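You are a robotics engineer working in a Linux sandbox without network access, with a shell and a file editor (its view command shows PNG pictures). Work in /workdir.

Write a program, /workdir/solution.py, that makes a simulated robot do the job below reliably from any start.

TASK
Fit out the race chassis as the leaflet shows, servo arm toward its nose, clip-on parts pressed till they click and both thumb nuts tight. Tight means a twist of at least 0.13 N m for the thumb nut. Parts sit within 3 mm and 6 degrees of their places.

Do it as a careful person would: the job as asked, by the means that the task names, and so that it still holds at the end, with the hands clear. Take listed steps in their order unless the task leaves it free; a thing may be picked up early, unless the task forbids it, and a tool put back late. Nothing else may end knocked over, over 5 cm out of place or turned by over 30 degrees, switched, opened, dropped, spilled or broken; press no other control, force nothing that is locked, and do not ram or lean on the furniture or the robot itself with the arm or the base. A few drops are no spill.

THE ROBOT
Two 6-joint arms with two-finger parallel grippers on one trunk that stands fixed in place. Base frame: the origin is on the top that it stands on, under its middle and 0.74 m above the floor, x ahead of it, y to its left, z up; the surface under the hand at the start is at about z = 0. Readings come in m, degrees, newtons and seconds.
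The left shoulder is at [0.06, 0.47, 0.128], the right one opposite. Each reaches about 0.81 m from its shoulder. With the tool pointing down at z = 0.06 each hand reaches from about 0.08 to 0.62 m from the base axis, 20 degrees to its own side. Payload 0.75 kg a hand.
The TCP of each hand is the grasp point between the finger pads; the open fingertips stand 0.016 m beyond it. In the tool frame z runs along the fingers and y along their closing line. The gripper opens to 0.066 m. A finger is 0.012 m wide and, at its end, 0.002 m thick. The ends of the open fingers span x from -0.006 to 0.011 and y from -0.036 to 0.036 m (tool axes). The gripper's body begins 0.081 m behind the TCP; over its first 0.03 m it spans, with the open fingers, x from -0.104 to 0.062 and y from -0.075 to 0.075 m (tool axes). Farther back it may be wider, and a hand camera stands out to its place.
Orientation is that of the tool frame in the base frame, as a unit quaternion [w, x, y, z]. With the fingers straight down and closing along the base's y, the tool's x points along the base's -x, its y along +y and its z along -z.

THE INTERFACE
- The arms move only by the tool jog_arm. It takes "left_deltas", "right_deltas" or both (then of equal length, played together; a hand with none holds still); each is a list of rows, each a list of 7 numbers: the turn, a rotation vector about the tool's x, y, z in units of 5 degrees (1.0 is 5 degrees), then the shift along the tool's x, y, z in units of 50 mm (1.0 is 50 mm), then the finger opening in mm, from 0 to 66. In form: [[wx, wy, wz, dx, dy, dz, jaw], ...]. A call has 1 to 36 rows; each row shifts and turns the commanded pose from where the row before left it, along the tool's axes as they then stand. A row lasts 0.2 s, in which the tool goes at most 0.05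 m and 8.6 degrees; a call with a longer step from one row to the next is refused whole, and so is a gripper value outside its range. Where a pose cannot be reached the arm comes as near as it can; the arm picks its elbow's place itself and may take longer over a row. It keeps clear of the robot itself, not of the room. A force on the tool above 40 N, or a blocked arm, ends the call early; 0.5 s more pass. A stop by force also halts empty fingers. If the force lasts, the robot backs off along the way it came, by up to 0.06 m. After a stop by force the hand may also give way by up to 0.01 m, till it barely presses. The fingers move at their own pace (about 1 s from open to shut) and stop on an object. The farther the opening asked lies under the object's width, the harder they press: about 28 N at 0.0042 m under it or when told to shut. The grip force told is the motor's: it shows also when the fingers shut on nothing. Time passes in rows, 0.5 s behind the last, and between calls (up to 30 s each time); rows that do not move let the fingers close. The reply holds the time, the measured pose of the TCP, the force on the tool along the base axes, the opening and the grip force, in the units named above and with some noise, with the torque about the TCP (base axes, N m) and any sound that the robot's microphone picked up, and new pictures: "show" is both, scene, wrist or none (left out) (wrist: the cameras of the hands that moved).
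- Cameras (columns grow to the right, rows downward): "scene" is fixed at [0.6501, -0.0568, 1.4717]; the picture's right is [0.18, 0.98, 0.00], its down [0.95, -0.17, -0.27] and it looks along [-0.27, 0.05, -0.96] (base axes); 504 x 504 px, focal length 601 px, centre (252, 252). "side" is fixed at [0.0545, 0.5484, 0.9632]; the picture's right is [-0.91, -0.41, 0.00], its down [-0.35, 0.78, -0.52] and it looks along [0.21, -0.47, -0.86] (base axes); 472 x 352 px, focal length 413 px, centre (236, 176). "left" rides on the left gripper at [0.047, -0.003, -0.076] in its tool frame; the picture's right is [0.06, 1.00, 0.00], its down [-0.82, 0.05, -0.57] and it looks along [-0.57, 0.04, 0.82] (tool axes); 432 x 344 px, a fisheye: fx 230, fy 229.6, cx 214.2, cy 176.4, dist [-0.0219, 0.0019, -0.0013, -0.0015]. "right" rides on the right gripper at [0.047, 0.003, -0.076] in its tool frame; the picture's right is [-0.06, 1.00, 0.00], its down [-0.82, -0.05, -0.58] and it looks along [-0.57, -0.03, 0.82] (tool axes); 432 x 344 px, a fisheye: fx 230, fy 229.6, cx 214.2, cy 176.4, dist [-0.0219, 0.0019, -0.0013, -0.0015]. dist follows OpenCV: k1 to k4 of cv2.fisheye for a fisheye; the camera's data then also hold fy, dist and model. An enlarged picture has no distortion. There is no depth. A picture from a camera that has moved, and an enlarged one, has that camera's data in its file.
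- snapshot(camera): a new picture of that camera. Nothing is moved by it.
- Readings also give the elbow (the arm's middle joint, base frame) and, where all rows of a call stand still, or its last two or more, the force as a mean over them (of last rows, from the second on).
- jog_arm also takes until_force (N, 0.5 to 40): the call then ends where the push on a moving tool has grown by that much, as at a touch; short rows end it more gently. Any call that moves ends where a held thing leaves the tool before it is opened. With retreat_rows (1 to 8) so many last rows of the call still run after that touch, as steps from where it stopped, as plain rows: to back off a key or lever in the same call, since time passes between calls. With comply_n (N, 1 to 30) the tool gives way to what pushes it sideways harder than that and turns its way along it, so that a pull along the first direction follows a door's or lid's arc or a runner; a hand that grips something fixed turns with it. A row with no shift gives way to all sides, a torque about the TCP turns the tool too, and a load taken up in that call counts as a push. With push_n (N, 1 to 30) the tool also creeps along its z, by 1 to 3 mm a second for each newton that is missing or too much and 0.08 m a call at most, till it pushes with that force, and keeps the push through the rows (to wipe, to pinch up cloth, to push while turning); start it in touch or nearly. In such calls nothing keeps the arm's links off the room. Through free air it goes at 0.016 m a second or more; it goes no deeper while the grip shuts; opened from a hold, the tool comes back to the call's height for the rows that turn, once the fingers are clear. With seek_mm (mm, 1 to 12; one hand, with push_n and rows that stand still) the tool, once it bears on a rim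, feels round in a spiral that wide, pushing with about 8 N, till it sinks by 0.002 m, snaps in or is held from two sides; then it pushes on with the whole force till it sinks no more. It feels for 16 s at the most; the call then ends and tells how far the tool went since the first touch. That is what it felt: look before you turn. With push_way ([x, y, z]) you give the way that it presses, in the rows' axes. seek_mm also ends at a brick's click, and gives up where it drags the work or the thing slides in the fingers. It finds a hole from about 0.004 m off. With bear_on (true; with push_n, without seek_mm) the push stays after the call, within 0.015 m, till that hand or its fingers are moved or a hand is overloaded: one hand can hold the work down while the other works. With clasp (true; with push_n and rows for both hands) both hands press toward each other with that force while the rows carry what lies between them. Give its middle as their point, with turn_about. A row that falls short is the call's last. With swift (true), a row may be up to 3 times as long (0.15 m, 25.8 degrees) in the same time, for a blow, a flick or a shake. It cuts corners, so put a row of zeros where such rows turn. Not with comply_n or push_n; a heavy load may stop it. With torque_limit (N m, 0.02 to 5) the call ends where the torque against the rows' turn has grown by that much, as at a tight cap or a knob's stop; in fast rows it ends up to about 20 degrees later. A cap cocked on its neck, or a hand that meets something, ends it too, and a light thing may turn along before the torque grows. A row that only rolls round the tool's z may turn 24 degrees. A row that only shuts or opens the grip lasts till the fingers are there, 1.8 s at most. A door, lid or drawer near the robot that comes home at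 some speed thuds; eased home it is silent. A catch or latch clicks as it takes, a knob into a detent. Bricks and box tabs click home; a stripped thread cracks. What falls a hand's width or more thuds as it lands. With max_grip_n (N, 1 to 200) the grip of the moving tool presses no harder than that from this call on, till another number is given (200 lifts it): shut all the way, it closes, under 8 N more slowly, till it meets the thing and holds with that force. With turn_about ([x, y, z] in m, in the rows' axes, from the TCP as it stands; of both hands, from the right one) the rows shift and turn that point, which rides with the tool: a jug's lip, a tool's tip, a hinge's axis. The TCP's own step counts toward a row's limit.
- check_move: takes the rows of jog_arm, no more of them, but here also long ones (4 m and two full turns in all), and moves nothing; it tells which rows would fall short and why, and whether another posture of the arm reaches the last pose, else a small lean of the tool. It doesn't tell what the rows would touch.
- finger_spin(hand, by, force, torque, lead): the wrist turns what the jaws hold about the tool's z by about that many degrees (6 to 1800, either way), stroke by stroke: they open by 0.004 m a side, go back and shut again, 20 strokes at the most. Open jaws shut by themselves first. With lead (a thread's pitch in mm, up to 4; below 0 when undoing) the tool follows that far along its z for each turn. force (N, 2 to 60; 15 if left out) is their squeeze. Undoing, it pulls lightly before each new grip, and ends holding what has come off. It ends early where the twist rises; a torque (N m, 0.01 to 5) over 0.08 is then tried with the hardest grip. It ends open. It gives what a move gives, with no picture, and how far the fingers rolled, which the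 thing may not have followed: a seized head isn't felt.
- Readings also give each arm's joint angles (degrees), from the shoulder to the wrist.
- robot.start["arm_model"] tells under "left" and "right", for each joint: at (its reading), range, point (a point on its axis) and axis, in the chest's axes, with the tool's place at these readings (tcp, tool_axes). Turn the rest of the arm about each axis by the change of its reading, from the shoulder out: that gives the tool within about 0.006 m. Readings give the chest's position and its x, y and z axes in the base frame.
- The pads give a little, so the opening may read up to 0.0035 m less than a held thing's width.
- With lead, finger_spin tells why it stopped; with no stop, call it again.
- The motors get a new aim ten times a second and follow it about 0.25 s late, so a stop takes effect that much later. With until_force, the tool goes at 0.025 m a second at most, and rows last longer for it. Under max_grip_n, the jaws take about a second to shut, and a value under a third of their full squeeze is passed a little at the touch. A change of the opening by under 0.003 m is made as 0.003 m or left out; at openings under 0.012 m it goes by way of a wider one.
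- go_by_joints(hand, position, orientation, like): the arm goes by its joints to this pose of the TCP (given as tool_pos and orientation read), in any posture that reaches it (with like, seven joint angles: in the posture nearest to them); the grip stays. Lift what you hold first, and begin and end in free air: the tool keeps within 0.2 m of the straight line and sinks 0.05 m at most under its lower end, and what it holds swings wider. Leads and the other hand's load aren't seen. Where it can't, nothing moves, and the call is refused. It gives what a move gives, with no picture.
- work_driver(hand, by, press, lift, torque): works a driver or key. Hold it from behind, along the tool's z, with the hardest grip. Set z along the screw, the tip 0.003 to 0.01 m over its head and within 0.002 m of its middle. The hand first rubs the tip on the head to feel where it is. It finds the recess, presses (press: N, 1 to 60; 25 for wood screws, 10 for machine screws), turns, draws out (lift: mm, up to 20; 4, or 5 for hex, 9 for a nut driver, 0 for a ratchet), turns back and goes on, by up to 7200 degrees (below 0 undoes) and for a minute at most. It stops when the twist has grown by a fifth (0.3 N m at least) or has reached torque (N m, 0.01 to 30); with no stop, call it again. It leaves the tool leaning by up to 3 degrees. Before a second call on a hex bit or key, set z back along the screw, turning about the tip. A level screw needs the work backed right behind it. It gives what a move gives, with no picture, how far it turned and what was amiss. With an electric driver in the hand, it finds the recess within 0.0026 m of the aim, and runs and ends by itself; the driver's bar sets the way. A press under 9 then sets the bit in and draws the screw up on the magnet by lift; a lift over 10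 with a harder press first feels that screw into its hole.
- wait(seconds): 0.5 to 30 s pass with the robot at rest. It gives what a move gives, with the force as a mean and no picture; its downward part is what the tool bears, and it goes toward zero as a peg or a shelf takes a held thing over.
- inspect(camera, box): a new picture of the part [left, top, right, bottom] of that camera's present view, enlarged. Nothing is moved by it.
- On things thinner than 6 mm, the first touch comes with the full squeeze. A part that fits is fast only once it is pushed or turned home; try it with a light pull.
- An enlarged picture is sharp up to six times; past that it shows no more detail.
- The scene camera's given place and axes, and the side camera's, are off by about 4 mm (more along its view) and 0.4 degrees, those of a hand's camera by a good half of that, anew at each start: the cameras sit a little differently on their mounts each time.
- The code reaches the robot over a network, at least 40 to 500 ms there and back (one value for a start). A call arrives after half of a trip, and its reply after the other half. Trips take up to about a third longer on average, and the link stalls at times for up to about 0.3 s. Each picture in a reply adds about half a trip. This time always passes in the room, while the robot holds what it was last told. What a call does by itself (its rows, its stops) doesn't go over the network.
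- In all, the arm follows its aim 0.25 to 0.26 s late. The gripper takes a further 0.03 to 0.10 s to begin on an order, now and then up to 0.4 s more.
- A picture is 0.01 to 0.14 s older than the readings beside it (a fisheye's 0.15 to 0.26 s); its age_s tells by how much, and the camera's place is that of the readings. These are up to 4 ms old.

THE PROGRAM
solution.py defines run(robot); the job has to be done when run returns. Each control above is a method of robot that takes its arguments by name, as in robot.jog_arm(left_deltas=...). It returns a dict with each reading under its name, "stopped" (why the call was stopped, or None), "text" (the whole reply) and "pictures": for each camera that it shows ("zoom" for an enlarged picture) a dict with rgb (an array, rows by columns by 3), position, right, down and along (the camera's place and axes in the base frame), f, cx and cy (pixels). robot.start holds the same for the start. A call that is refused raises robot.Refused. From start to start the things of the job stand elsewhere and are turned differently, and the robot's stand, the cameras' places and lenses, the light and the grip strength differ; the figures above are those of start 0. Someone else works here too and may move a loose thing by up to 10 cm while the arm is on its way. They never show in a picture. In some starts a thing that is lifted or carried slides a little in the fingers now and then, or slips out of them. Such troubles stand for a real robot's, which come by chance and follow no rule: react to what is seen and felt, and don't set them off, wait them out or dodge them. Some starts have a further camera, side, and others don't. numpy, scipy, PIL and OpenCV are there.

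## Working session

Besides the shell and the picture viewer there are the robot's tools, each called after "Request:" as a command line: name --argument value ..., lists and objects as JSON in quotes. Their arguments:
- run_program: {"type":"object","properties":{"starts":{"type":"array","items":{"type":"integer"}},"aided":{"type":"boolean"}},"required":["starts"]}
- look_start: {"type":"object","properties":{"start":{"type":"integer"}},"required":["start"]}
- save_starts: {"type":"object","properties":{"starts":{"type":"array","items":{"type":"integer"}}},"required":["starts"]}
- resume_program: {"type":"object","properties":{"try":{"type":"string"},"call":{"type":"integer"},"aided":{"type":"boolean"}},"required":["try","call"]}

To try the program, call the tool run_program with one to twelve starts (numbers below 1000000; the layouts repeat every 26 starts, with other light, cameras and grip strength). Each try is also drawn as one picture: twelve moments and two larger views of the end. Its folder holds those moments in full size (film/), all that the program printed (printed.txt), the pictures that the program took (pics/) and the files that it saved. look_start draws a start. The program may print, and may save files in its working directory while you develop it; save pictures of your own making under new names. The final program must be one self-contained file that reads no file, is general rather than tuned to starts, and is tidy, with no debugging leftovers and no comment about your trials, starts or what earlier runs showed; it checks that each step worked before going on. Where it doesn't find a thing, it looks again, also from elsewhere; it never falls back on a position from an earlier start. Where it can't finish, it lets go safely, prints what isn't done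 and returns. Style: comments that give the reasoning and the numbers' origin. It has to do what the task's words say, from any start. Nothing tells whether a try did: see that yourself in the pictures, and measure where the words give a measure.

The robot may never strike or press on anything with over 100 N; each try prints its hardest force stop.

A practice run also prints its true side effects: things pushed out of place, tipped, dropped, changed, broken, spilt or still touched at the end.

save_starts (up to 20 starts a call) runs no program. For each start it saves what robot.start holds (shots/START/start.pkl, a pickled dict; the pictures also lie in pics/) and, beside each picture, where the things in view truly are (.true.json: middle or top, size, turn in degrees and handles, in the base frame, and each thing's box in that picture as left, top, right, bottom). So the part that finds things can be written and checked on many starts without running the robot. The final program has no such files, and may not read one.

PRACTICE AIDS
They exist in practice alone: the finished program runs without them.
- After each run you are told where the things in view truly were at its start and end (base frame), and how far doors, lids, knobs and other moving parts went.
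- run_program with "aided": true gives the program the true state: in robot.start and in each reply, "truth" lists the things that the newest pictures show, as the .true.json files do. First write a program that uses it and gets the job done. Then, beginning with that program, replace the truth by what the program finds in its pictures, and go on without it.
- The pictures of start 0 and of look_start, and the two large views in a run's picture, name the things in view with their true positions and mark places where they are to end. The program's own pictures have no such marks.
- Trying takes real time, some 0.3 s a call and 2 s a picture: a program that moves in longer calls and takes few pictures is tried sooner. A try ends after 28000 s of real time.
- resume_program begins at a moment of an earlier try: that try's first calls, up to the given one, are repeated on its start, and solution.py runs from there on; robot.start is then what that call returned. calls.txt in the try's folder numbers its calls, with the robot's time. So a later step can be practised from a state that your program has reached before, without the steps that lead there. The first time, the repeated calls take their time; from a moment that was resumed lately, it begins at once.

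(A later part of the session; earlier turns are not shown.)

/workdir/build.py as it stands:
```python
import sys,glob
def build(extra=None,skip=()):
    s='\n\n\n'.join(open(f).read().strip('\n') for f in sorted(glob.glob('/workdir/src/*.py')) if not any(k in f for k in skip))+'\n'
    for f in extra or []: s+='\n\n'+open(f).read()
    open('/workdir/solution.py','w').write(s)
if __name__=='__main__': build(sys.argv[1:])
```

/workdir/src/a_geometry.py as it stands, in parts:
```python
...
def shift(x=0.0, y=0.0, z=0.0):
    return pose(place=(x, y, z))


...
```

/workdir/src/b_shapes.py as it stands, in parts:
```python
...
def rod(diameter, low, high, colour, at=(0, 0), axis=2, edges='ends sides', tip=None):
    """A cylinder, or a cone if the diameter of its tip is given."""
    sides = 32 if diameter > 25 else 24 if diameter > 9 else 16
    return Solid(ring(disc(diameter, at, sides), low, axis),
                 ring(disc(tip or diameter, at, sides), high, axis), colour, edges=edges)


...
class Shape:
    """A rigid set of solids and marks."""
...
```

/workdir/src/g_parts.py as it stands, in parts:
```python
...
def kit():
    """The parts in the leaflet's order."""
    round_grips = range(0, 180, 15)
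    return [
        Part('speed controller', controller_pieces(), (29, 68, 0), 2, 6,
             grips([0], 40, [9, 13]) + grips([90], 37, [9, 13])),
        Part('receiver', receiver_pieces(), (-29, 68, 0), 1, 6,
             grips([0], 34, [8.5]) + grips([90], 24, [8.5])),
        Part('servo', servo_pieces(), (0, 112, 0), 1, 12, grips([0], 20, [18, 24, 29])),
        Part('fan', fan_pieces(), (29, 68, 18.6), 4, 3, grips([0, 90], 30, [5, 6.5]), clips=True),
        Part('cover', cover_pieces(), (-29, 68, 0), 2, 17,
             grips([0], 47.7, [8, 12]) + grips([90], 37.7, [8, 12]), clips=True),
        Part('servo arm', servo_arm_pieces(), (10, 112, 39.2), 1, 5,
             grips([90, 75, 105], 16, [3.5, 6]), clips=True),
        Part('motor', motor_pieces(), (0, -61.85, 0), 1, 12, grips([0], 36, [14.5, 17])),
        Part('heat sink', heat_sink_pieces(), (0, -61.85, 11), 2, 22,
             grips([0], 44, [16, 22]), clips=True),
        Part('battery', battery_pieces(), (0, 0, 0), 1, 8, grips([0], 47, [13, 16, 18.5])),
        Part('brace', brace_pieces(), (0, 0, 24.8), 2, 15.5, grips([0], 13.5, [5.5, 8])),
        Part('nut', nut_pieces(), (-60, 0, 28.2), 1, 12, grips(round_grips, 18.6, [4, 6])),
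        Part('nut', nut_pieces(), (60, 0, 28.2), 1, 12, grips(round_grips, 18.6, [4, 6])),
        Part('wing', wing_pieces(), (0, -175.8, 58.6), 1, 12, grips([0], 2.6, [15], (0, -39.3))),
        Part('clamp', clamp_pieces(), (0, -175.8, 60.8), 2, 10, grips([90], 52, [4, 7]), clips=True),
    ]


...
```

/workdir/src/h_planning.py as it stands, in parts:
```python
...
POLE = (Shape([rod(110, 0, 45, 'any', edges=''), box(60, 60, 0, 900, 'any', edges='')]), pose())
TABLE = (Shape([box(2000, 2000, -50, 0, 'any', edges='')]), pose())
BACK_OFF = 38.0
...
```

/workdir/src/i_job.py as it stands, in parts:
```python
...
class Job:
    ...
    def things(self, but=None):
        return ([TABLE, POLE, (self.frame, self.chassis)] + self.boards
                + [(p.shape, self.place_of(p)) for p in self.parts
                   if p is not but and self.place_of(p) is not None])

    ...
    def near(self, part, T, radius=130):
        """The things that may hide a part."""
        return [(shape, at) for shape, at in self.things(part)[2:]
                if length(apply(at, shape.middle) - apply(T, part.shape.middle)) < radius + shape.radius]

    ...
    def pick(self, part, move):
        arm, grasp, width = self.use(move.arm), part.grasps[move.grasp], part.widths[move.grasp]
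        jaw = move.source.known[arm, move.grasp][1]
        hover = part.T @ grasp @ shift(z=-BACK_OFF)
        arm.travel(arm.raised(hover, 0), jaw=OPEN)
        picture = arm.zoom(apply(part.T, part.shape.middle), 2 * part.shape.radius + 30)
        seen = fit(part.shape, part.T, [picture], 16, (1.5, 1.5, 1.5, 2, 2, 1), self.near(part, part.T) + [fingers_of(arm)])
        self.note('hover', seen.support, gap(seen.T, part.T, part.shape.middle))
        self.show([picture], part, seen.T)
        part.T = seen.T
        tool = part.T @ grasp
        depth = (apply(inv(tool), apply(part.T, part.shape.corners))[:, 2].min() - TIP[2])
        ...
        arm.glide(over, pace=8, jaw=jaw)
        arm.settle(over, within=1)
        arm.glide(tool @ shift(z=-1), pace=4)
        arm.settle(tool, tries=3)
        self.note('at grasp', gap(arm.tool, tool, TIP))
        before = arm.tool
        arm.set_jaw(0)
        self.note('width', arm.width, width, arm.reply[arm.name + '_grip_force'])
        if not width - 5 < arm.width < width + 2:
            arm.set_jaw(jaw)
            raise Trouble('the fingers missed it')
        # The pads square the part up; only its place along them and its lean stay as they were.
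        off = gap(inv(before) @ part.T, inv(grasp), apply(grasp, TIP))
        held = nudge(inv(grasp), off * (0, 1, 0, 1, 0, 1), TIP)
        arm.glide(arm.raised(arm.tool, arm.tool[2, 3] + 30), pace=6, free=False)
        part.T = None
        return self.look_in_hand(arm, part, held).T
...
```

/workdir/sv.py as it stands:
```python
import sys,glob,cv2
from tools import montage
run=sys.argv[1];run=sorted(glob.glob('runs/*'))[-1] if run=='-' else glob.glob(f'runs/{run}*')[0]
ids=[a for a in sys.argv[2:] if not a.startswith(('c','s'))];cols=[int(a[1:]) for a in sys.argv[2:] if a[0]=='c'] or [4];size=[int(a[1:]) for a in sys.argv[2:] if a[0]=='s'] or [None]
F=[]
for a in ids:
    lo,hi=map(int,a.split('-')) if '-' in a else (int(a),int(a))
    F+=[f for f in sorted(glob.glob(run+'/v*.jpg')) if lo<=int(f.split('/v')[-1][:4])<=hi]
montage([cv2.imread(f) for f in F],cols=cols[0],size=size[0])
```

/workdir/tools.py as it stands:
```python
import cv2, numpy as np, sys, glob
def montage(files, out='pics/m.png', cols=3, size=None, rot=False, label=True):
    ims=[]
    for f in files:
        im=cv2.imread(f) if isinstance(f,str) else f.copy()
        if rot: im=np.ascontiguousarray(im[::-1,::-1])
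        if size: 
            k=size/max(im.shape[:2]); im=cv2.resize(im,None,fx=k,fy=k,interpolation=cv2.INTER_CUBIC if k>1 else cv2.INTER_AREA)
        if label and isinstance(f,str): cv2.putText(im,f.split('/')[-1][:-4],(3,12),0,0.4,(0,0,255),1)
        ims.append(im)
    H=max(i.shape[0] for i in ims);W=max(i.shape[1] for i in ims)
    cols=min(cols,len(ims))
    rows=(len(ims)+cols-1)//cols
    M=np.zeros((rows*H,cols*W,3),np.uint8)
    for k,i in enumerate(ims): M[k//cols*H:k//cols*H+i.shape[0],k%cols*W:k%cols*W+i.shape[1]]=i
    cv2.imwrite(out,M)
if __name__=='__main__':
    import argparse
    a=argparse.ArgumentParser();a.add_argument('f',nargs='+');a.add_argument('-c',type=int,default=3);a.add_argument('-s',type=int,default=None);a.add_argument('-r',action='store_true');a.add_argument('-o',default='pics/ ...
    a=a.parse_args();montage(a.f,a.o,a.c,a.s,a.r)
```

```bash
cd /workdir; cat $(ls -d runs/* | tail -1)/printed.txt | grep -v "cal \|^\.$\|at grasp\|chassis\|in hand\|hover\|over seat" | sed 's/np.float64//g' | cut -c1-220 
```

```text
[325.39 -12.16  28.16] [(array([ 0.52, -0.24,  0.04, -1.71, -0.15, -2.61]), array([ 0.1 ,  0.23,  0.02, -0.77, -0.65,  1.26])), (array([-0.95, -0.42, -0.3 ,  3.01,  0.42, -5.83]), array([-0.08,  0.06,  0.  , -2.52, -3.1 
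[41] measure motor [(0.64), (0.32)] [ 3.74  1.   -0.21  0.46  1.46 -0.64]
[41] plan motor right seat 1.48 lean 0.0 tip [ 0.   0.  14.5] w 36.0 x [-1.    0.   -0.01]
Traceback (most recent call last):
  File "solution.py", line 1437, in run
    for p in [J.parts[k] for k in (6,7)]: J.fit_part(p)
                                          ~~~~~~~~~~^^^
  File "solution.py", line 1358, in fit_part
    held = self.pick(part, move)
  File "solution.py", line 1300, in pick
    arm.glide(tool @ shift(z=-1), pace=4)
    ~~~~~~~~~^^^^^^^^^^^^^^^^^^^^^^^^^^^^
  File "solution.py", line 855, in glide
    self.follow(self.line(T, pace=pace), jaw, hold, free)
    ~~~~~~~~~~~^^^^^^^^^^^^^^^^^^^^^^^^^^^^^^^^^^^^^^^^^^
  File "solution.py", line 838, in follow
    self.play(aims[:-1] + [aims[-1] + (0, 0, 0, 0, 0, 1.2), aims[-1]], jaw, hold)
    ~~~~~~~~~^^^^^^^^^^^^^^^^^^^^^^^^^^^^^^^^^^^^^^^^^^^^^^^^^^^^^^^^^^^^^^^^^^^^
  File "solution.py", line 807, in play
    raise Stopped(reply['stopped'] or 'out of reach')
<run_path>.Stopped: out of reach
```

```bash
cd /workdir; python - <<'E'
import pickle
L=pickle.load(open('/workdir/runs/019_start18/log.pkl','rb'))
print(L[-1][3]['text']);print(len(L[-1][2]['right_deltas']))
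L=pickle.load(open('/workdir/runs/018_start18/log.pkl','rb'))
print([ (t['name'],t['centre'],t['size'],t['yaw']) for e in L[1:] for t in e[3].get('truth',[]) if 'board' in t['name']][:1])
print(set(t['name'] for e in L[1:] for t in e[3].get('truth',[])))
print(L[0][1]['arm_model']['right']['range'])
E
```

```text
clock: 129.8
left_tool_pos: [0.2065, 0.445, 0.2495]
left_orientation: [-0.004, -0.02, 1.0, -0.015]
left_contact_force: [1.6, -0.9, -0.2]
left_ft_torque: [-0.01, -0.01, 0.0]
left_gripper_width: 0.066
left_grip_force: 0.0
left_joint angles: [7.4, -39.7, 0.0, 119.7, 1.8, 100.2, 9.9]
left_elbow: [-0.0851, 0.489, 0.3971]
right_tool_pos: [0.1967, -0.3798, 0.0442]
right_orientation: [0.015, 0.025, 0.999, 0.014]
right_contact_force: [1.3, -1.2, 6.2]
right_ft_torque: [-0.12, 0.25, 0.02]
right_gripper_width: 0.05
right_grip_force: 0.1
right_joint angles: [33.0, -27.5, 0.0, 153.9, 0.4, 51.4, 35.6]
right_elbow: [-0.012, -0.5171, 0.4221]
right hand out of reach, approached as far as the arm can: row 5 (row 5: the arm would meet the robot's body; short by 0.004 m and 0.0 degrees)
right joints allow a turn about the tool's z of: [0.0, -70.0]
chest position: [-0.0, 0.0, 0.1281]
chest axes: [[1.0, 0.0, 0.0], [0.0, 1.0, 0.0], [0.0, 0.0, 1.0]]
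9
[('radio parts board', [0.323, 0.295, 0.003], [0.16, 0.27, 0.006], -86.0)]
{'radio parts board', 'steering servo', 'servo arm', 'thumb nut', 'speed controller', 'race battery', 'race chassis', 'receiver cover', 'radio receiver', 'heat sink', 'wing clamp', 'cooling fan', 'buggy wing', 'brushless motor', 'battery brace', 'set-up jig', 'motor parts board', 'sensor lead', 'sensor plug'}
[[-175.0, 175.0], [-104.0, 70.0], [0.0, 0.0], [2.0, 178.0], [-175.0, 175.0], [-105.0, 126.0], [-175.0, 175.0]]
```

```bash
cd /workdir; python - <<'E'
s=open('src/h_planning.py').read()
s=s.replace('''BACK_OFF''','''ARM_FOOT = Shape([rod(220, 0, 45, 'any', edges=''), rod(160, 45, 220, 'any', edges='')])
BACK_OFF''',1)
open('src/h_planning.py','w').write(s)
s=open('src/i_job.py').read()
s=s.replace("return ([TABLE, POLE, (self.frame, self.chassis)] + self.boards","feet = [(ARM_FOOT, shift(*arm.shoulder[:2])) for arm in self.arms]\n        return ([TABLE, POLE, *feet, (self.frame, self.chassis)] + self.boards").replace("self.things(part)[2:]","self.things(part)[4:]")
open('src/i_job.py','w').write(s)
E
python build.py rec.py x5.py
```

```text
(no output)
```

Request:
run_program --starts '[18]' --aided true

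```text
start 18: the program crashed; ended at 338 s after 153 calls; force stops 1, the hardest at 40 N; side effects: none; picture: runs/020_start18/film.png
truly, at the start (base frame, m): steering servo middle [0.209, 0.362, 0.028], turned 81.0 degrees; radio receiver middle [0.209, 0.317, 0.014], turned -86.0 degrees; speed controller middle [0.336, 0.262, 0.017], turned -178.0 degrees; brushless motor middle [0.188, -0.375, 0.024], turned -90.0 degrees; race battery middle [0.202, -0.31, 0.019], turned -101.0 degrees; battery brace middle [0.449, -0.36, 0.014], turned 83.0 degrees; buggy wing middle [0.365, -0.292, 0.02], turned -90.0 degrees; servo arm middle [0.285, 0.266, 0.013], turned -151.0 degrees; receiver cover middle [0.288, 0.378, 0.016], turned 101.0 degrees; cooling fan middle [0.359, 0.371, 0.012], turned -161.0 degrees; heat sink middle [0.261, -0.422, 0.019], turned -123.0 degrees; thumb nut middle [0.461, 0.235, 0.013], turned 97.0 degrees; thumb nut middle [0.436, 0.32, 0.013], turned -119.0 degrees; wing clamp middle [0.22, 0.265, 0.013], turned 52.0 degrees; race chassis middle [0.325, -0.015, 0.052], turned -90.0 degrees; set-up jig middle [0.325, -0.004, 0.007], turned -90.0 degrees
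truly, at the end (base frame, m): steering servo middle [0.209, 0.362, 0.028], turned 81.0 degrees; radio receiver middle [0.209, 0.317, 0.014], turned -86.0 degrees; speed controller middle [0.336, 0.262, 0.017], turned -178.0 degrees; brushless motor middle [0.318, -0.076, 0.046], turned -90.0 degrees; race battery middle [0.202, -0.31, 0.019], turned -101.0 degrees; battery brace middle [0.449, -0.359, 0.014], turned 83.0 degrees; buggy wing middle [0.365, -0.292, 0.02], turned -90.0 degrees; servo arm middle [0.285, 0.266, 0.013], turned -151.0 degrees; receiver cover middle [0.288, 0.378, 0.016], turned 101.0 degrees; cooling fan middle [0.359, 0.371, 0.012], turned -161.0 degrees; heat sink middle [0.325, -0.076, 0.055], turned -90.0 degrees; thumb nut middle [0.461, 0.235, 0.013], turned 97.0 degrees; thumb nut middle [0.436, 0.32, 0.013], turned -119.0 degrees; wing clamp middle [0.22, 0.265, 0.013], turned 52.0 degrees; motor parts board middle [0.311, -0.328, 0.008], turned -90.0 degrees; sensor plug middle [0.234, 0.485, 0.006], turned 90.0 degrees
 0.4   0.41 -0.13 -1.31]
[85] measure heat sink [np.float64(0.8), np.float64(0.8)] [ 7.12 -4.96  0.14  0.53  2.23 -0.3 ]
[85] plan heat sink right seat 0.5 lean 0.0 tip [ 0.  0. 22.] w 44.0 x [-1.    0.01 -0.  ]
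[89] hover 0.76 [-0.12  0.05  0.04 -0.02  0.5   0.35]
[92] at grasp [-0.04 -0.11 -0.5  -0.45  0.13 -0.  ]
[93] width 42.8 44.0 32.8
[95] in hand 0.74 [ 0.05  0.01 -0.37 -0.21  0.12 -0.15]
[99] in hand 0.75 [-0.   -0.07  0.02  0.03  0.   -0.01]
[100] chassis 0.74 439.3 [ 0.01 -0.02  0.08  0.13  0.53 -0.05]
[103] over seat [-0.17  0.16  0.09 -0.26 -0.39 25.9 ]
[104] in hand 0.74 [-0.01  0.05  0.02  0.02 -0.    0.  ]
[105] chassis 0.74 439.3 [-0.    0.   -0.02 -0.12 -0.22 -0.15]
[108] over seat [-0.06  0.02 -0.06  0.1  -0.51 24.14]
[109] pressed 2 [ 0.24 -0.    0.23 -0.36 -0.58  1.34] [-0.4 -0.5  6.6] 
[110] pressed 6 [ 0.26 -0.06  0.24 -0.21 -0.47  1.03] [ 3.9  7.4 16.2] 
[111] pressed 10 [ 0.26 -0.08  0.19 -0.1  -0.47  1.13] [ 0.9 -0.7 14.3] 
[112] pressed 14 [ 0.24 -0.07  0.19 -0.21 -0.58  1.03] [ 4.1  4.9 20.5] 
[113] pressed 18 [ 0.27 -0.08  0.22  0.21 -0.47  0.33] [ 4.1  6.7 22.8] snap
[114] in hand 0.74 [ 0.04 -0.02 -0.01 -0.01  0.02 -0.01]
[115] chassis 0.74 426.75 [ 0.03 -0.05 -0.03  0.22 -0.45  0.29]
[115] seated [ 0.2  -0.06  0.26  0.01 -0.01  0.05]
10 [ 0.17 -0.24  0.13 -0.37 -0.46  2.2 ] [3.9, 5.8, 20.3] 
20 [ 0.16 -0.23  0.12 -0.37 -0.56  2.1 ] [4.4, 8.7, 30.9] 
stopped in row 9 (right hand): the force on the tool passed its limit at 40 N (the readings are from after the stop); the commanded pose is now the measured one 
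[143] measure brace [np.float64(0.79), np.float64(0.79)] [ 0.45 -0.2  -0.66  0.25  2.52  2.37]
[143] plan brace right seat 0.0 lean 0.0 tip [0.  0.  5.5] w 13.5 x [-1.    0.01 -0.  ]
[147] hover 0.72 [-0.14 -0.53 -0.01 -0.49  0.42 -0.54]
[151] at grasp [-0.06  0.23  0.05 -0.29 -0.04 -1.24]
[152] width 16.8 13.5 33.0
Traceback (most recent call last):
  File "solution.py", line 1450, in run
    for p in [J.parts[k] for k in (9,10,11)]: J.fit_part(p)
                                              ~~~~~~~~~~^^^
  File "solution.py", line 1360, in fit_part
    held = self.pick(part, move)
  File "solution.py", line 1310, in pick
    raise Trouble('the fingers missed it')
<run_path>.Trouble: the fingers missed it
```

```bash
cd /workdir; cat $(ls -d runs/* | tail -1)/printed.txt | grep -v "cal \|^\.$\|at grasp\|chassis\|in hand\|hover\|over seat" | sed 's/np.float64//g' | cut -c1-220 
```

```text
[325.16 -12.21  28.16] [(array([ 0.53, -0.28,  0.07, -1.71, -0.14, -2.71]), array([ 0.13,  0.22,  0.02, -0.83, -0.47,  1.34])), (array([-0.93, -0.44, -0.31,  3.02,  0.43, -5.7 ]), array([-0.04,  0.08, -0.  , -2.41, -2.78
[43] measure motor [(0.58), (0.36)] [-9.16 -1.11  0.64  1.26  1.49  0.09]
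[43] plan motor right seat 2.19 lean 5.0 tip [ 0.  0. 17.] w 36.0 x [-1.    0.    0.08]
[53] width 35.2 36.0 33.1
[72] pressed 2 [-0.01  0.02  0.14  0.16 -0.02 -1.24] [1. 1. 4.] 
[73] pressed 6 [-0.24 -0.18  0.31  0.25 -0.29 -1.4 ] [-3.  -1.2  5.7] 
[74] pressed 10 [-0.24 -0.17  0.3   0.25 -0.39 -1.39] [-0.6  0.  10.4] 
[76] seated [ 0.16 -0.63  0.4   0.41 -0.13 -1.31]
[85] measure heat sink [(0.8), (0.8)] [ 7.12 -4.96  0.14  0.53  2.23 -0.3 ]
[85] plan heat sink right seat 0.5 lean 0.0 tip [ 0.  0. 22.] w 44.0 x [-1.    0.01 -0.  ]
[93] width 42.8 44.0 32.8
[109] pressed 2 [ 0.24 -0.    0.23 -0.36 -0.58  1.34] [-0.4 -0.5  6.6] 
[110] pressed 6 [ 0.26 -0.06  0.24 -0.21 -0.47  1.03] [ 3.9  7.4 16.2] 
[111] pressed 10 [ 0.26 -0.08  0.19 -0.1  -0.47  1.13] [ 0.9 -0.7 14.3] 
[112] pressed 14 [ 0.24 -0.07  0.19 -0.21 -0.58  1.03] [ 4.1  4.9 20.5] 
[113] pressed 18 [ 0.27 -0.08  0.22  0.21 -0.47  0.33] [ 4.1  6.7 22.8] snap
[115] seated [ 0.2  -0.06  0.26  0.01 -0.01  0.05]
10 [ 0.17 -0.24  0.13 -0.37 -0.46  2.2 ] [3.9, 5.8, 20.3] 
20 [ 0.16 -0.23  0.12 -0.37 -0.56  2.1 ] [4.4, 8.7, 30.9] 
stopped in row 9 (right hand): the force on the tool passed its limit at 40 N (the readings are from after the stop); the commanded pose is now the measured one 
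[143] measure brace [(0.79), (0.79)] [ 0.45 -0.2  -0.66  0.25  2.52  2.37]
[143] plan brace right seat 0.0 lean 0.0 tip [0.  0.  5.5] w 13.5 x [-1.    0.01 -0.  ]
[152] width 16.8 13.5 33.0
Traceback (most recent call last):
  File "solution.py", line 1450, in run
    for p in [J.parts[k] for k in (9,10,11)]: J.fit_part(p)
                                              ~~~~~~~~~~^^^
  File "solution.py", line 1360, in fit_part
    held = self.pick(part, move)
  File "solution.py", line 1310, in pick
    raise Trouble('the fingers missed it')
<run_path>.Trouble: the fingers missed it
```

```bash
cd /workdir
sed -i 's/grips(\[0\], 13.5, \[5.5, 8\])/grips([0], 13.5, [6.5, 8.5])/' src/g_parts.py; sed -i 's/arm.width < width + 2/arm.width < width + 5/' src/i_job.py
python - <<'E'
s=open('x5.py').read()
a=s.index("        for p in [J.parts[k] for k in (6,7)]");b=s.index("        for p in [J.parts[k] for k in (9,10,11)]")
open('x5.py','w').write(s[:a]+s[b:].replace("(9,10,11)","(8,9,10,11)"))
E
python build.py rec.py x5.py; python sv.py - 123-135 c2
```

```text
Traceback (most recent call last):
  File "/workdir/sv.py", line 9, in <module>
    montage([cv2.imread(f) for f in F],cols=cols[0],size=size[0])
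    ~~~~~~~^^^^^^^^^^^^^^^^^^^^^^^^^^^^^^^^^^^^^^^^^^^^^^^^^^^^^^
  File "/workdir/tools.py", line 11, in montage
    H=max(i.shape[0] for i in ims);W=max(i.shape[1] for i in ims)
ValueError: max() iterable argument is empty
```

Request:
run_program --starts '[18]' --aided true

```text
start 18: the program crashed; ended at 468 s after 236 calls; force stops 0; side effects: racer nut is still touched; picture: runs/021_start18/film.png
truly, at the start (base frame, m): steering servo middle [0.209, 0.362, 0.028], turned 81.0 degrees; radio receiver middle [0.209, 0.317, 0.014], turned -86.0 degrees; speed controller middle [0.336, 0.262, 0.017], turned -178.0 degrees; brushless motor middle [0.188, -0.375, 0.024], turned -90.0 degrees; race battery middle [0.202, -0.31, 0.019], turned -101.0 degrees; battery brace middle [0.449, -0.36, 0.014], turned 83.0 degrees; buggy wing middle [0.365, -0.292, 0.02], turned -90.0 degrees; servo arm middle [0.285, 0.266, 0.013], turned -151.0 degrees; receiver cover middle [0.288, 0.378, 0.016], turned 101.0 degrees; cooling fan middle [0.359, 0.371, 0.012], turned -161.0 degrees; heat sink middle [0.261, -0.422, 0.019], turned -123.0 degrees; thumb nut middle [0.461, 0.235, 0.013], turned 97.0 degrees; thumb nut middle [0.436, 0.32, 0.013], turned -119.0 degrees; wing clamp middle [0.22, 0.265, 0.013], turned 52.0 degrees; race chassis middle [0.325, -0.015, 0.052], turned -90.0 degrees; set-up jig middle [0.325, -0.004, 0.007], turned -90.0 degrees
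truly, at the end (base frame, m): steering servo middle [0.209, 0.362, 0.028], turned 81.0 degrees; radio receiver middle [0.209, 0.317, 0.014], turned -86.0 degrees; speed controller middle [0.336, 0.262, 0.017], turned -178.0 degrees; brushless motor middle [0.188, -0.375, 0.024], turned -90.0 degrees; race battery middle [0.325, -0.015, 0.041], turned -90.0 degrees; battery brace middle [0.326, -0.015, 0.061], turned -90.0 degrees; buggy wing middle [0.365, -0.292, 0.02], turned -90.0 degrees; servo arm middle [0.285, 0.266, 0.013], turned -151.0 degrees; receiver cover middle [0.288, 0.378, 0.016], turned 101.0 degrees; cooling fan middle [0.359, 0.371, 0.012], turned -161.0 degrees; heat sink middle [0.261, -0.422, 0.019], turned -123.0 degrees; thumb nut middle [0.265, -0.015, 0.068], turned -142.0 degrees; thumb nut middle [0.385, -0.015, 0.068], turned -108.0 degrees; wing clamp middle [0.22, 0.265, 0.013], turned 52.0 degrees; race chassis middle [0.325, -0.016, 0.052], turned -90.0 degrees; set-up jig middle [0.325, -0.004, 0.007], turned -90.0 degrees
 -0.202 
    12 -12.66 0.02 -0.198 
    13 -13.64 -0.0 -0.182 
    14 -14.91 0.27 -0.141 
    15 -15.88 0.23 -0.101 
    16 -16.74 0.1 -0.157 
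    17 -17.66 0.02 -0.13 
    18 -18.95 0.31 -0.168 
    19 -19.92 0.28 -0.106 
    20 -20.94 0.3 -0.152 
    21 -21.93 0.29 -0.13 
    22 -22.77 0.12 -0.155 
    23 -23.73 0.09 -0.145 
    24 -24.75 0.11 -0.196 
    25 -25.83 0.19 -0.11 
    26 -26.75 0.1 -0.156 
    27 -27.92 0.28 -0.188 
    28 -28.94 0.3 -0.118 
    29 -29.75 0.1 -0.17 
[200] measure nut [np.float64(0.55), np.float64(0.55)] [-0.85 -0.22  1.24 -0.    1.99  1.33]
[200] plan nut left seat 0.13 lean -5.0 tip [0. 0. 4.] w 18.6 x [ 0.26  0.96 -0.08]
[204] hover 0.53 [-0.1   0.75  0.    0.53  0.35  0.63]
[213] at grasp [-0.   -0.68 -0.33  6.02 -0.05  5.91]
[214] width 15.0 18.6 33.1
[216] in hand 0.43 [-0.17 -0.08  0.04 -3.16 -0.31  1.52]
[220] in hand 0.42 [-0.2  -0.4   0.03  0.2  -0.06 -0.2 ]
[221] chassis 0.71 479.06 [-0.06  0.11  0.21 -2.14 -3.08 -1.93]
[223] over seat [ 0.11  0.16 -0.19 -0.35 -0.14 15.79]
[224] in hand 0.39 [ 0.13 -0.12 -0.07 -0.31 -0.03  0.47]
[225] chassis 0.69 514.82 [-0.09  0.13 -0.01 -0.14  0.13 -0.55]
[234] over seat [-0.09  0.23  0.02  0.46  0.51 11.7 ]
[235] pressed 2 [-0.22 -0.07 -0.04 -0.68  0.23  5.41] [  8.  -11.8   1.1] 
Traceback (most recent call last):
  File "solution.py", line 1439, in run
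    for p in [J.parts[k] for k in (8,9,10,11)]: J.fit_part(p)
                                                ~~~~~~~~~~^^^
  File "solution.py", line 1362, in fit_part
    self.insert(move.arm, part, held, inv(self.chassis) @ move.target.T, part.widths[move.grasp])
    ~~~~~~~~~~~^^^^^^^^^^^^^^^^^^^^^^^^^^^^^^^^^^^^^^^^^^^^^^^^^^^^^^^^^^^^^^^^^^^^^^^^^^^^^^^^^^
  File "solution.py", line 1346, in insert
    arm.press(tool(0), force, held[:3, 3])
    ~~~~~~~~~^^^^^^^^^^^^^^^^^^^^^^^^^^^^^
  File "solution.py", line 906, in press
    self.play(aims + [aims[-1] + give * (k + 1) / steps for k in range(steps)], hold=1)
    ~~~~~~~~~^^^^^^^^^^^^^^^^^^^^^^^^^^^^^^^^^^^^^^^^^^^^^^^^^^^^^^^^^^^^^^^^^^^^^^^^^^
  File "solution.py", line 807, in play
    raise Stopped(reply['stopped'] or 'out of reach')
<run_path>.Stopped: stopped in row 5 (left hand): the held thing left the tool; the commanded pose is now the measured one
```

```bash
cd /workdir; cat $(ls -d runs/* | tail -1)/printed.txt | grep -v "cal \|^\.$\|at grasp\|chassis\|in hand\|hover\|over seat" | sed 's/np.float64//g' | cut -c1-220 | awk '/measure nut/{f=1} f'
```

```text
[121] measure nut [(0.51), (0.51)] [-1.18 -0.65 -6.27  0.01  1.34  1.51]
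[121] plan nut left seat 0.0 lean 0.0 tip [0. 0. 4.] w 18.6 x [0.71 0.71 0.  ]
[130] width 17.6 18.6 33.0
[149] pressed 2 [-0.29  0.14 -0.27 -1.58 -0.5   3.69] [ 0.   0.  13.5] 
[150] pressed 5 [-0.69  0.76 -0.31 -3.18 -1.81  2.62] [  4.4 -12.9  17.5] 
[152] seated [-6.58  6.73 -0.33 -6.86 -5.87 -2.49]
[160] stroke 60 [-0.18 -0.13  9.1 ] [-1.01 -1.64  9.99] [-0.06 -0.17] 18.2 
    0 -0.88 0.24 -0.203 
    1 -1.76 0.12 -0.193 
    2 -2.63 -0.01 -0.152 
    3 -3.62 -0.02 -0.207 
    4 -4.83 0.19 -0.182 
    5 -5.7 0.06 -0.227 
    6 -6.73 0.09 -0.202 
    7 -7.65 0.01 -0.178 
    8 -8.79 0.14 -0.163 
    9 -9.75 0.1 -0.145 
    10 -10.61 -0.03 -0.206 
    11 -11.75 0.11 -0.202 
    12 -12.66 0.02 -0.198 
    13 -13.64 -0.0 -0.182 
    14 -14.91 0.27 -0.141 
    15 -15.88 0.23 -0.101 
    16 -16.74 0.1 -0.157 
    17 -17.66 0.02 -0.13 
    18 -18.95 0.31 -0.168 
    19 -19.92 0.28 -0.106 
    20 -20.94 0.3 -0.152 
    21 -21.93 0.29 -0.13 
    22 -22.77 0.12 -0.155 
    23 -23.73 0.09 -0.145 
    24 -24.75 0.11 -0.196 
    25 -25.83 0.19 -0.11 
    26 -26.75 0.1 -0.156 
    27 -27.92 0.28 -0.188 
    28 -28.94 0.3 -0.118 
    29 -29.75 0.1 -0.17 
[200] measure nut [(0.55), (0.55)] [-0.85 -0.22  1.24 -0.    1.99  1.33]
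[200] plan nut left seat 0.13 lean -5.0 tip [0. 0. 4.] w 18.6 x [ 0.26  0.96 -0.08]
[214] width 15.0 18.6 33.1
[235] pressed 2 [-0.22 -0.07 -0.04 -0.68  0.23  5.41] [  8.  -11.8   1.1] 
Traceback (most recent call last):
  File "solution.py", line 1439, in run
    for p in [J.parts[k] for k in (8,9,10,11)]: J.fit_part(p)
                                                ~~~~~~~~~~^^^
  File "solution.py", line 1362, in fit_part
  File "solution.py", line 1346, in insert
    arm.press(tool(0), force, held[:3, 3])
    ~~~~~~~~~^^^^^^^^^^^^^^^^^^^^^^^^^^^^^
  File "solution.py", line 906, in press
    self.play(aims + [aims[-1] + give * (k + 1) / steps for k in range(steps)], hold=1)
    ~~~~~~~~~^^^^^^^^^^^^^^^^^^^^^^^^^^^^^^^^^^^^^^^^^^^^^^^^^^^^^^^^^^^^^^^^^^^^^^^^^^
  File "solution.py", line 807, in play
    raise Stopped(reply['stopped'] or 'out of reach')
<run_path>.Stopped: stopped in row 5 (left hand): the held thing left the tool; the commanded pose is now the measured one
```

```bash
cd /workdir; cat $(ls -d runs/* | tail -1)/printed.txt | awk '/measure nut/{f=1} f' | grep -v "^    [0-9]" | head -16 | cut -c1-200; python sv.py - 132 151 156-160 200 204 216 224 225 c4; python - <<'E'
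from dev import *
L=pickle.load(open('/workdir/runs/021_start18/log.pkl','rb'))
for i in list(range(153,163))+list(range(203,215)):
    e=L[i]
    if 'clock' in e[3]: r=e[3];print(i,np.array(r['left_tool_pos'])*1e3,r['left_joint angles'],r['left_contact_force'],r['left_ft_torque'],r['left_gripper_width'],len(e[2].get('left_deltas',[])))
E
```

```text
[121] measure nut [np.float64(0.51), np.float64(0.51)] [-1.18 -0.65 -6.27  0.01  1.34  1.51]
[121] plan nut left seat 0.0 lean 0.0 tip [0. 0. 4.] w 18.6 x [0.71 0.71 0.  ]
[125] hover 0.55 [ 0.37 -0.76  0.11  0.09 -0.45  0.53]
[129] at grasp [-0.08 -0.12  0.04 -0.28  0.16 -0.22]
[130] width 17.6 18.6 33.0
[132] in hand 0.38 [-0.   -1.54 -0.   -0.75 -0.18  0.09]
[137] in hand 0.36 [ 0.14  4.32 -0.04 -1.47  0.21  3.35]
[138] chassis 0.74 450.6 [ 0.19  0.03 -0.03 -0.33  0.13  0.41]
[141] over seat [ 0.04 -0.08  0.1  -0.41 -0.14 17.02]
[142] in hand 0.35 [ -0.15 -25.95  -0.05  -5.98  -0.11   5.18]
[143] chassis 0.7 433.48 [ 0.1   0.02 -0.01 -0.24 -0.13 -0.42]
[148] over seat [ 0.15  0.05 -0.06 -0.29  0.4  13.72]
[149] pressed 2 [-0.29  0.14 -0.27 -1.58 -0.5   3.69] [ 0.   0.  13.5] 
[150] pressed 5 [-0.69  0.76 -0.31 -3.18 -1.81  2.62] [  4.4 -12.9  17.5] 
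[151] in hand 0.26 [ 0.06 -7.9  -0.   -2.19  0.29  2.28]
[152] chassis 0.74 576.85 [ 0.36 -0.32  0.    2.49  2.45  2.23]
153 [259.7 -12.9  79.2] [74.2, 46.7, 0.0, 48.1, -17.8, 96.8, -58.6] [2.3, -3.9, -2.2] [-0.18, 0.05, -0.03] 0.0274 3
154 [259.9 -14.   81.3] [74.2, 46.5, 0.0, 47.9, -17.8, 96.7, 159.9] [2.7, -8.3, 0.2] [0.06, -0.02, 0.0] 0.0274 33
155 [261.4 -13.4  81.7] [74.1, 46.1, 0.0, 48.6, -17.9, 96.0, 159.8] [6.1, -21.9, 0.8] [0.27, 0.18, 0.13] 0.0274 3
156 [262.3 -12.7  81.3] [73.9, 46.3, 0.0, 48.4, -17.7, 96.2, 159.9] [-2.2, 7.3, -0.1] [0.09, -0.09, 0.02] 0.0274 3
158 [260.6 -13.4  80.8] [74.0, 46.3, 0.0, 48.3, -17.4, 96.3, 159.2] [-5.3, 19.6, -0.3] [-0.3, 0.11, -0.1] 0.0186 3
159 [261.3 -13.7  80.1] [73.9, 46.5, 0.0, 48.1, -17.2, 96.2, 129.5] [2.3, -2.7, 8.6] [0.23, -0.11, 0.09] 0.0176 4
160 [261.3 -14.1  78.7] [73.8, 46.5, 0.0, 48.2, -17.0, 96.0, 100.4] [1.4, -2.4, 5.5] [-0.31, -0.3, 0.02] 0.0182 4
161 [261.3 -14.1  78.7] [73.8, 46.5, 0.0, 48.2, -17.0, 96.0, 100.0] [2.5, -6.4, 9.5] [-0.09, -0.18, 0.12] 0.0182 1
162 [261.3 -14.1  78.7] [73.8, 46.6, 0.0, 48.2, -17.0, 96.0, 99.2] [-4.4, 18.8, 0.4] [-0.71, -0.34, -0.05] 0.0184 1
203 [442.5 322.1  66.6] [17.8, 17.4, 0.0, 98.7, 7.5, 65.9, -114.7] [1.8, -1.2, 4.0] [0.13, 0.29, -0.06] 0.066 11
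205 [442.9 322.1  41.2] [17.8, 19.9, 0.0, 100.3, 7.8, 62.3, -115.1] [2.8, -1.2, 4.1] [0.15, 0.27, -0.06] 0.033 6
206 [441.9 322.3  39.8] [17.7, 19.9, 0.0, 100.6, 8.0, 62.0, -115.4] [7.8, -2.1, -2.2] [0.07, 0.04, -0.06] 0.033 3
207 [441.3 321.2  40. ] [17.9, 19.8, 0.0, 100.6, 8.0, 62.0, -115.1] [5.7, -1.1, -2.7] [-0.09, -0.27, 0.1] 0.033 3
208 [439.6 322.7  38.4] [17.7, 19.8, 0.0, 101.0, 8.1, 62.0, -115.4] [9.7, -3.8, -1.6] [0.18, 0.28, -0.09] 0.033 3
209 [438.9 322.8  38.7] [17.7, 19.7, 0.0, 101.1, 8.1, 62.1, -115.4] [8.1, -1.8, -3.6] [-0.12, -0.27, 0.07] 0.033 3
210 [438.  320.2  29. ] [18.1, 20.6, 0.0, 101.8, 8.3, 60.4, -115.4] [3.9, -0.8, 3.9] [0.15, 0.3, -0.06] 0.033 5
211 [437.5 324.1  27.3] [17.8, 20.6, 0.0, 102.1, 7.8, 60.3, -115.3] [8.9, -3.7, -2.1] [0.03, 0.31, 0.03] 0.033 3
212 [437.  320.6  27.6] [18.1, 20.5, 0.0, 102.3, 8.3, 59.9, -115.1] [8.7, -2.7, -3.2] [0.05, -0.06, 0.02] 0.033 3
213 [443.3 322.2  33.4] [17.7, 20.5, 0.0, 101.0, 7.9, 60.7, -115.5] [-9.0, 2.3, -0.8] [-0.15, -0.26, 0.07] 0.033 3
214 [443.6 323.   33.3] [17.7, 20.6, 0.0, 100.9, 7.7, 60.7, -115.4] [-6.8, 3.5, 0.5] [-0.11, -0.26, 0.06] 0.015 3
```

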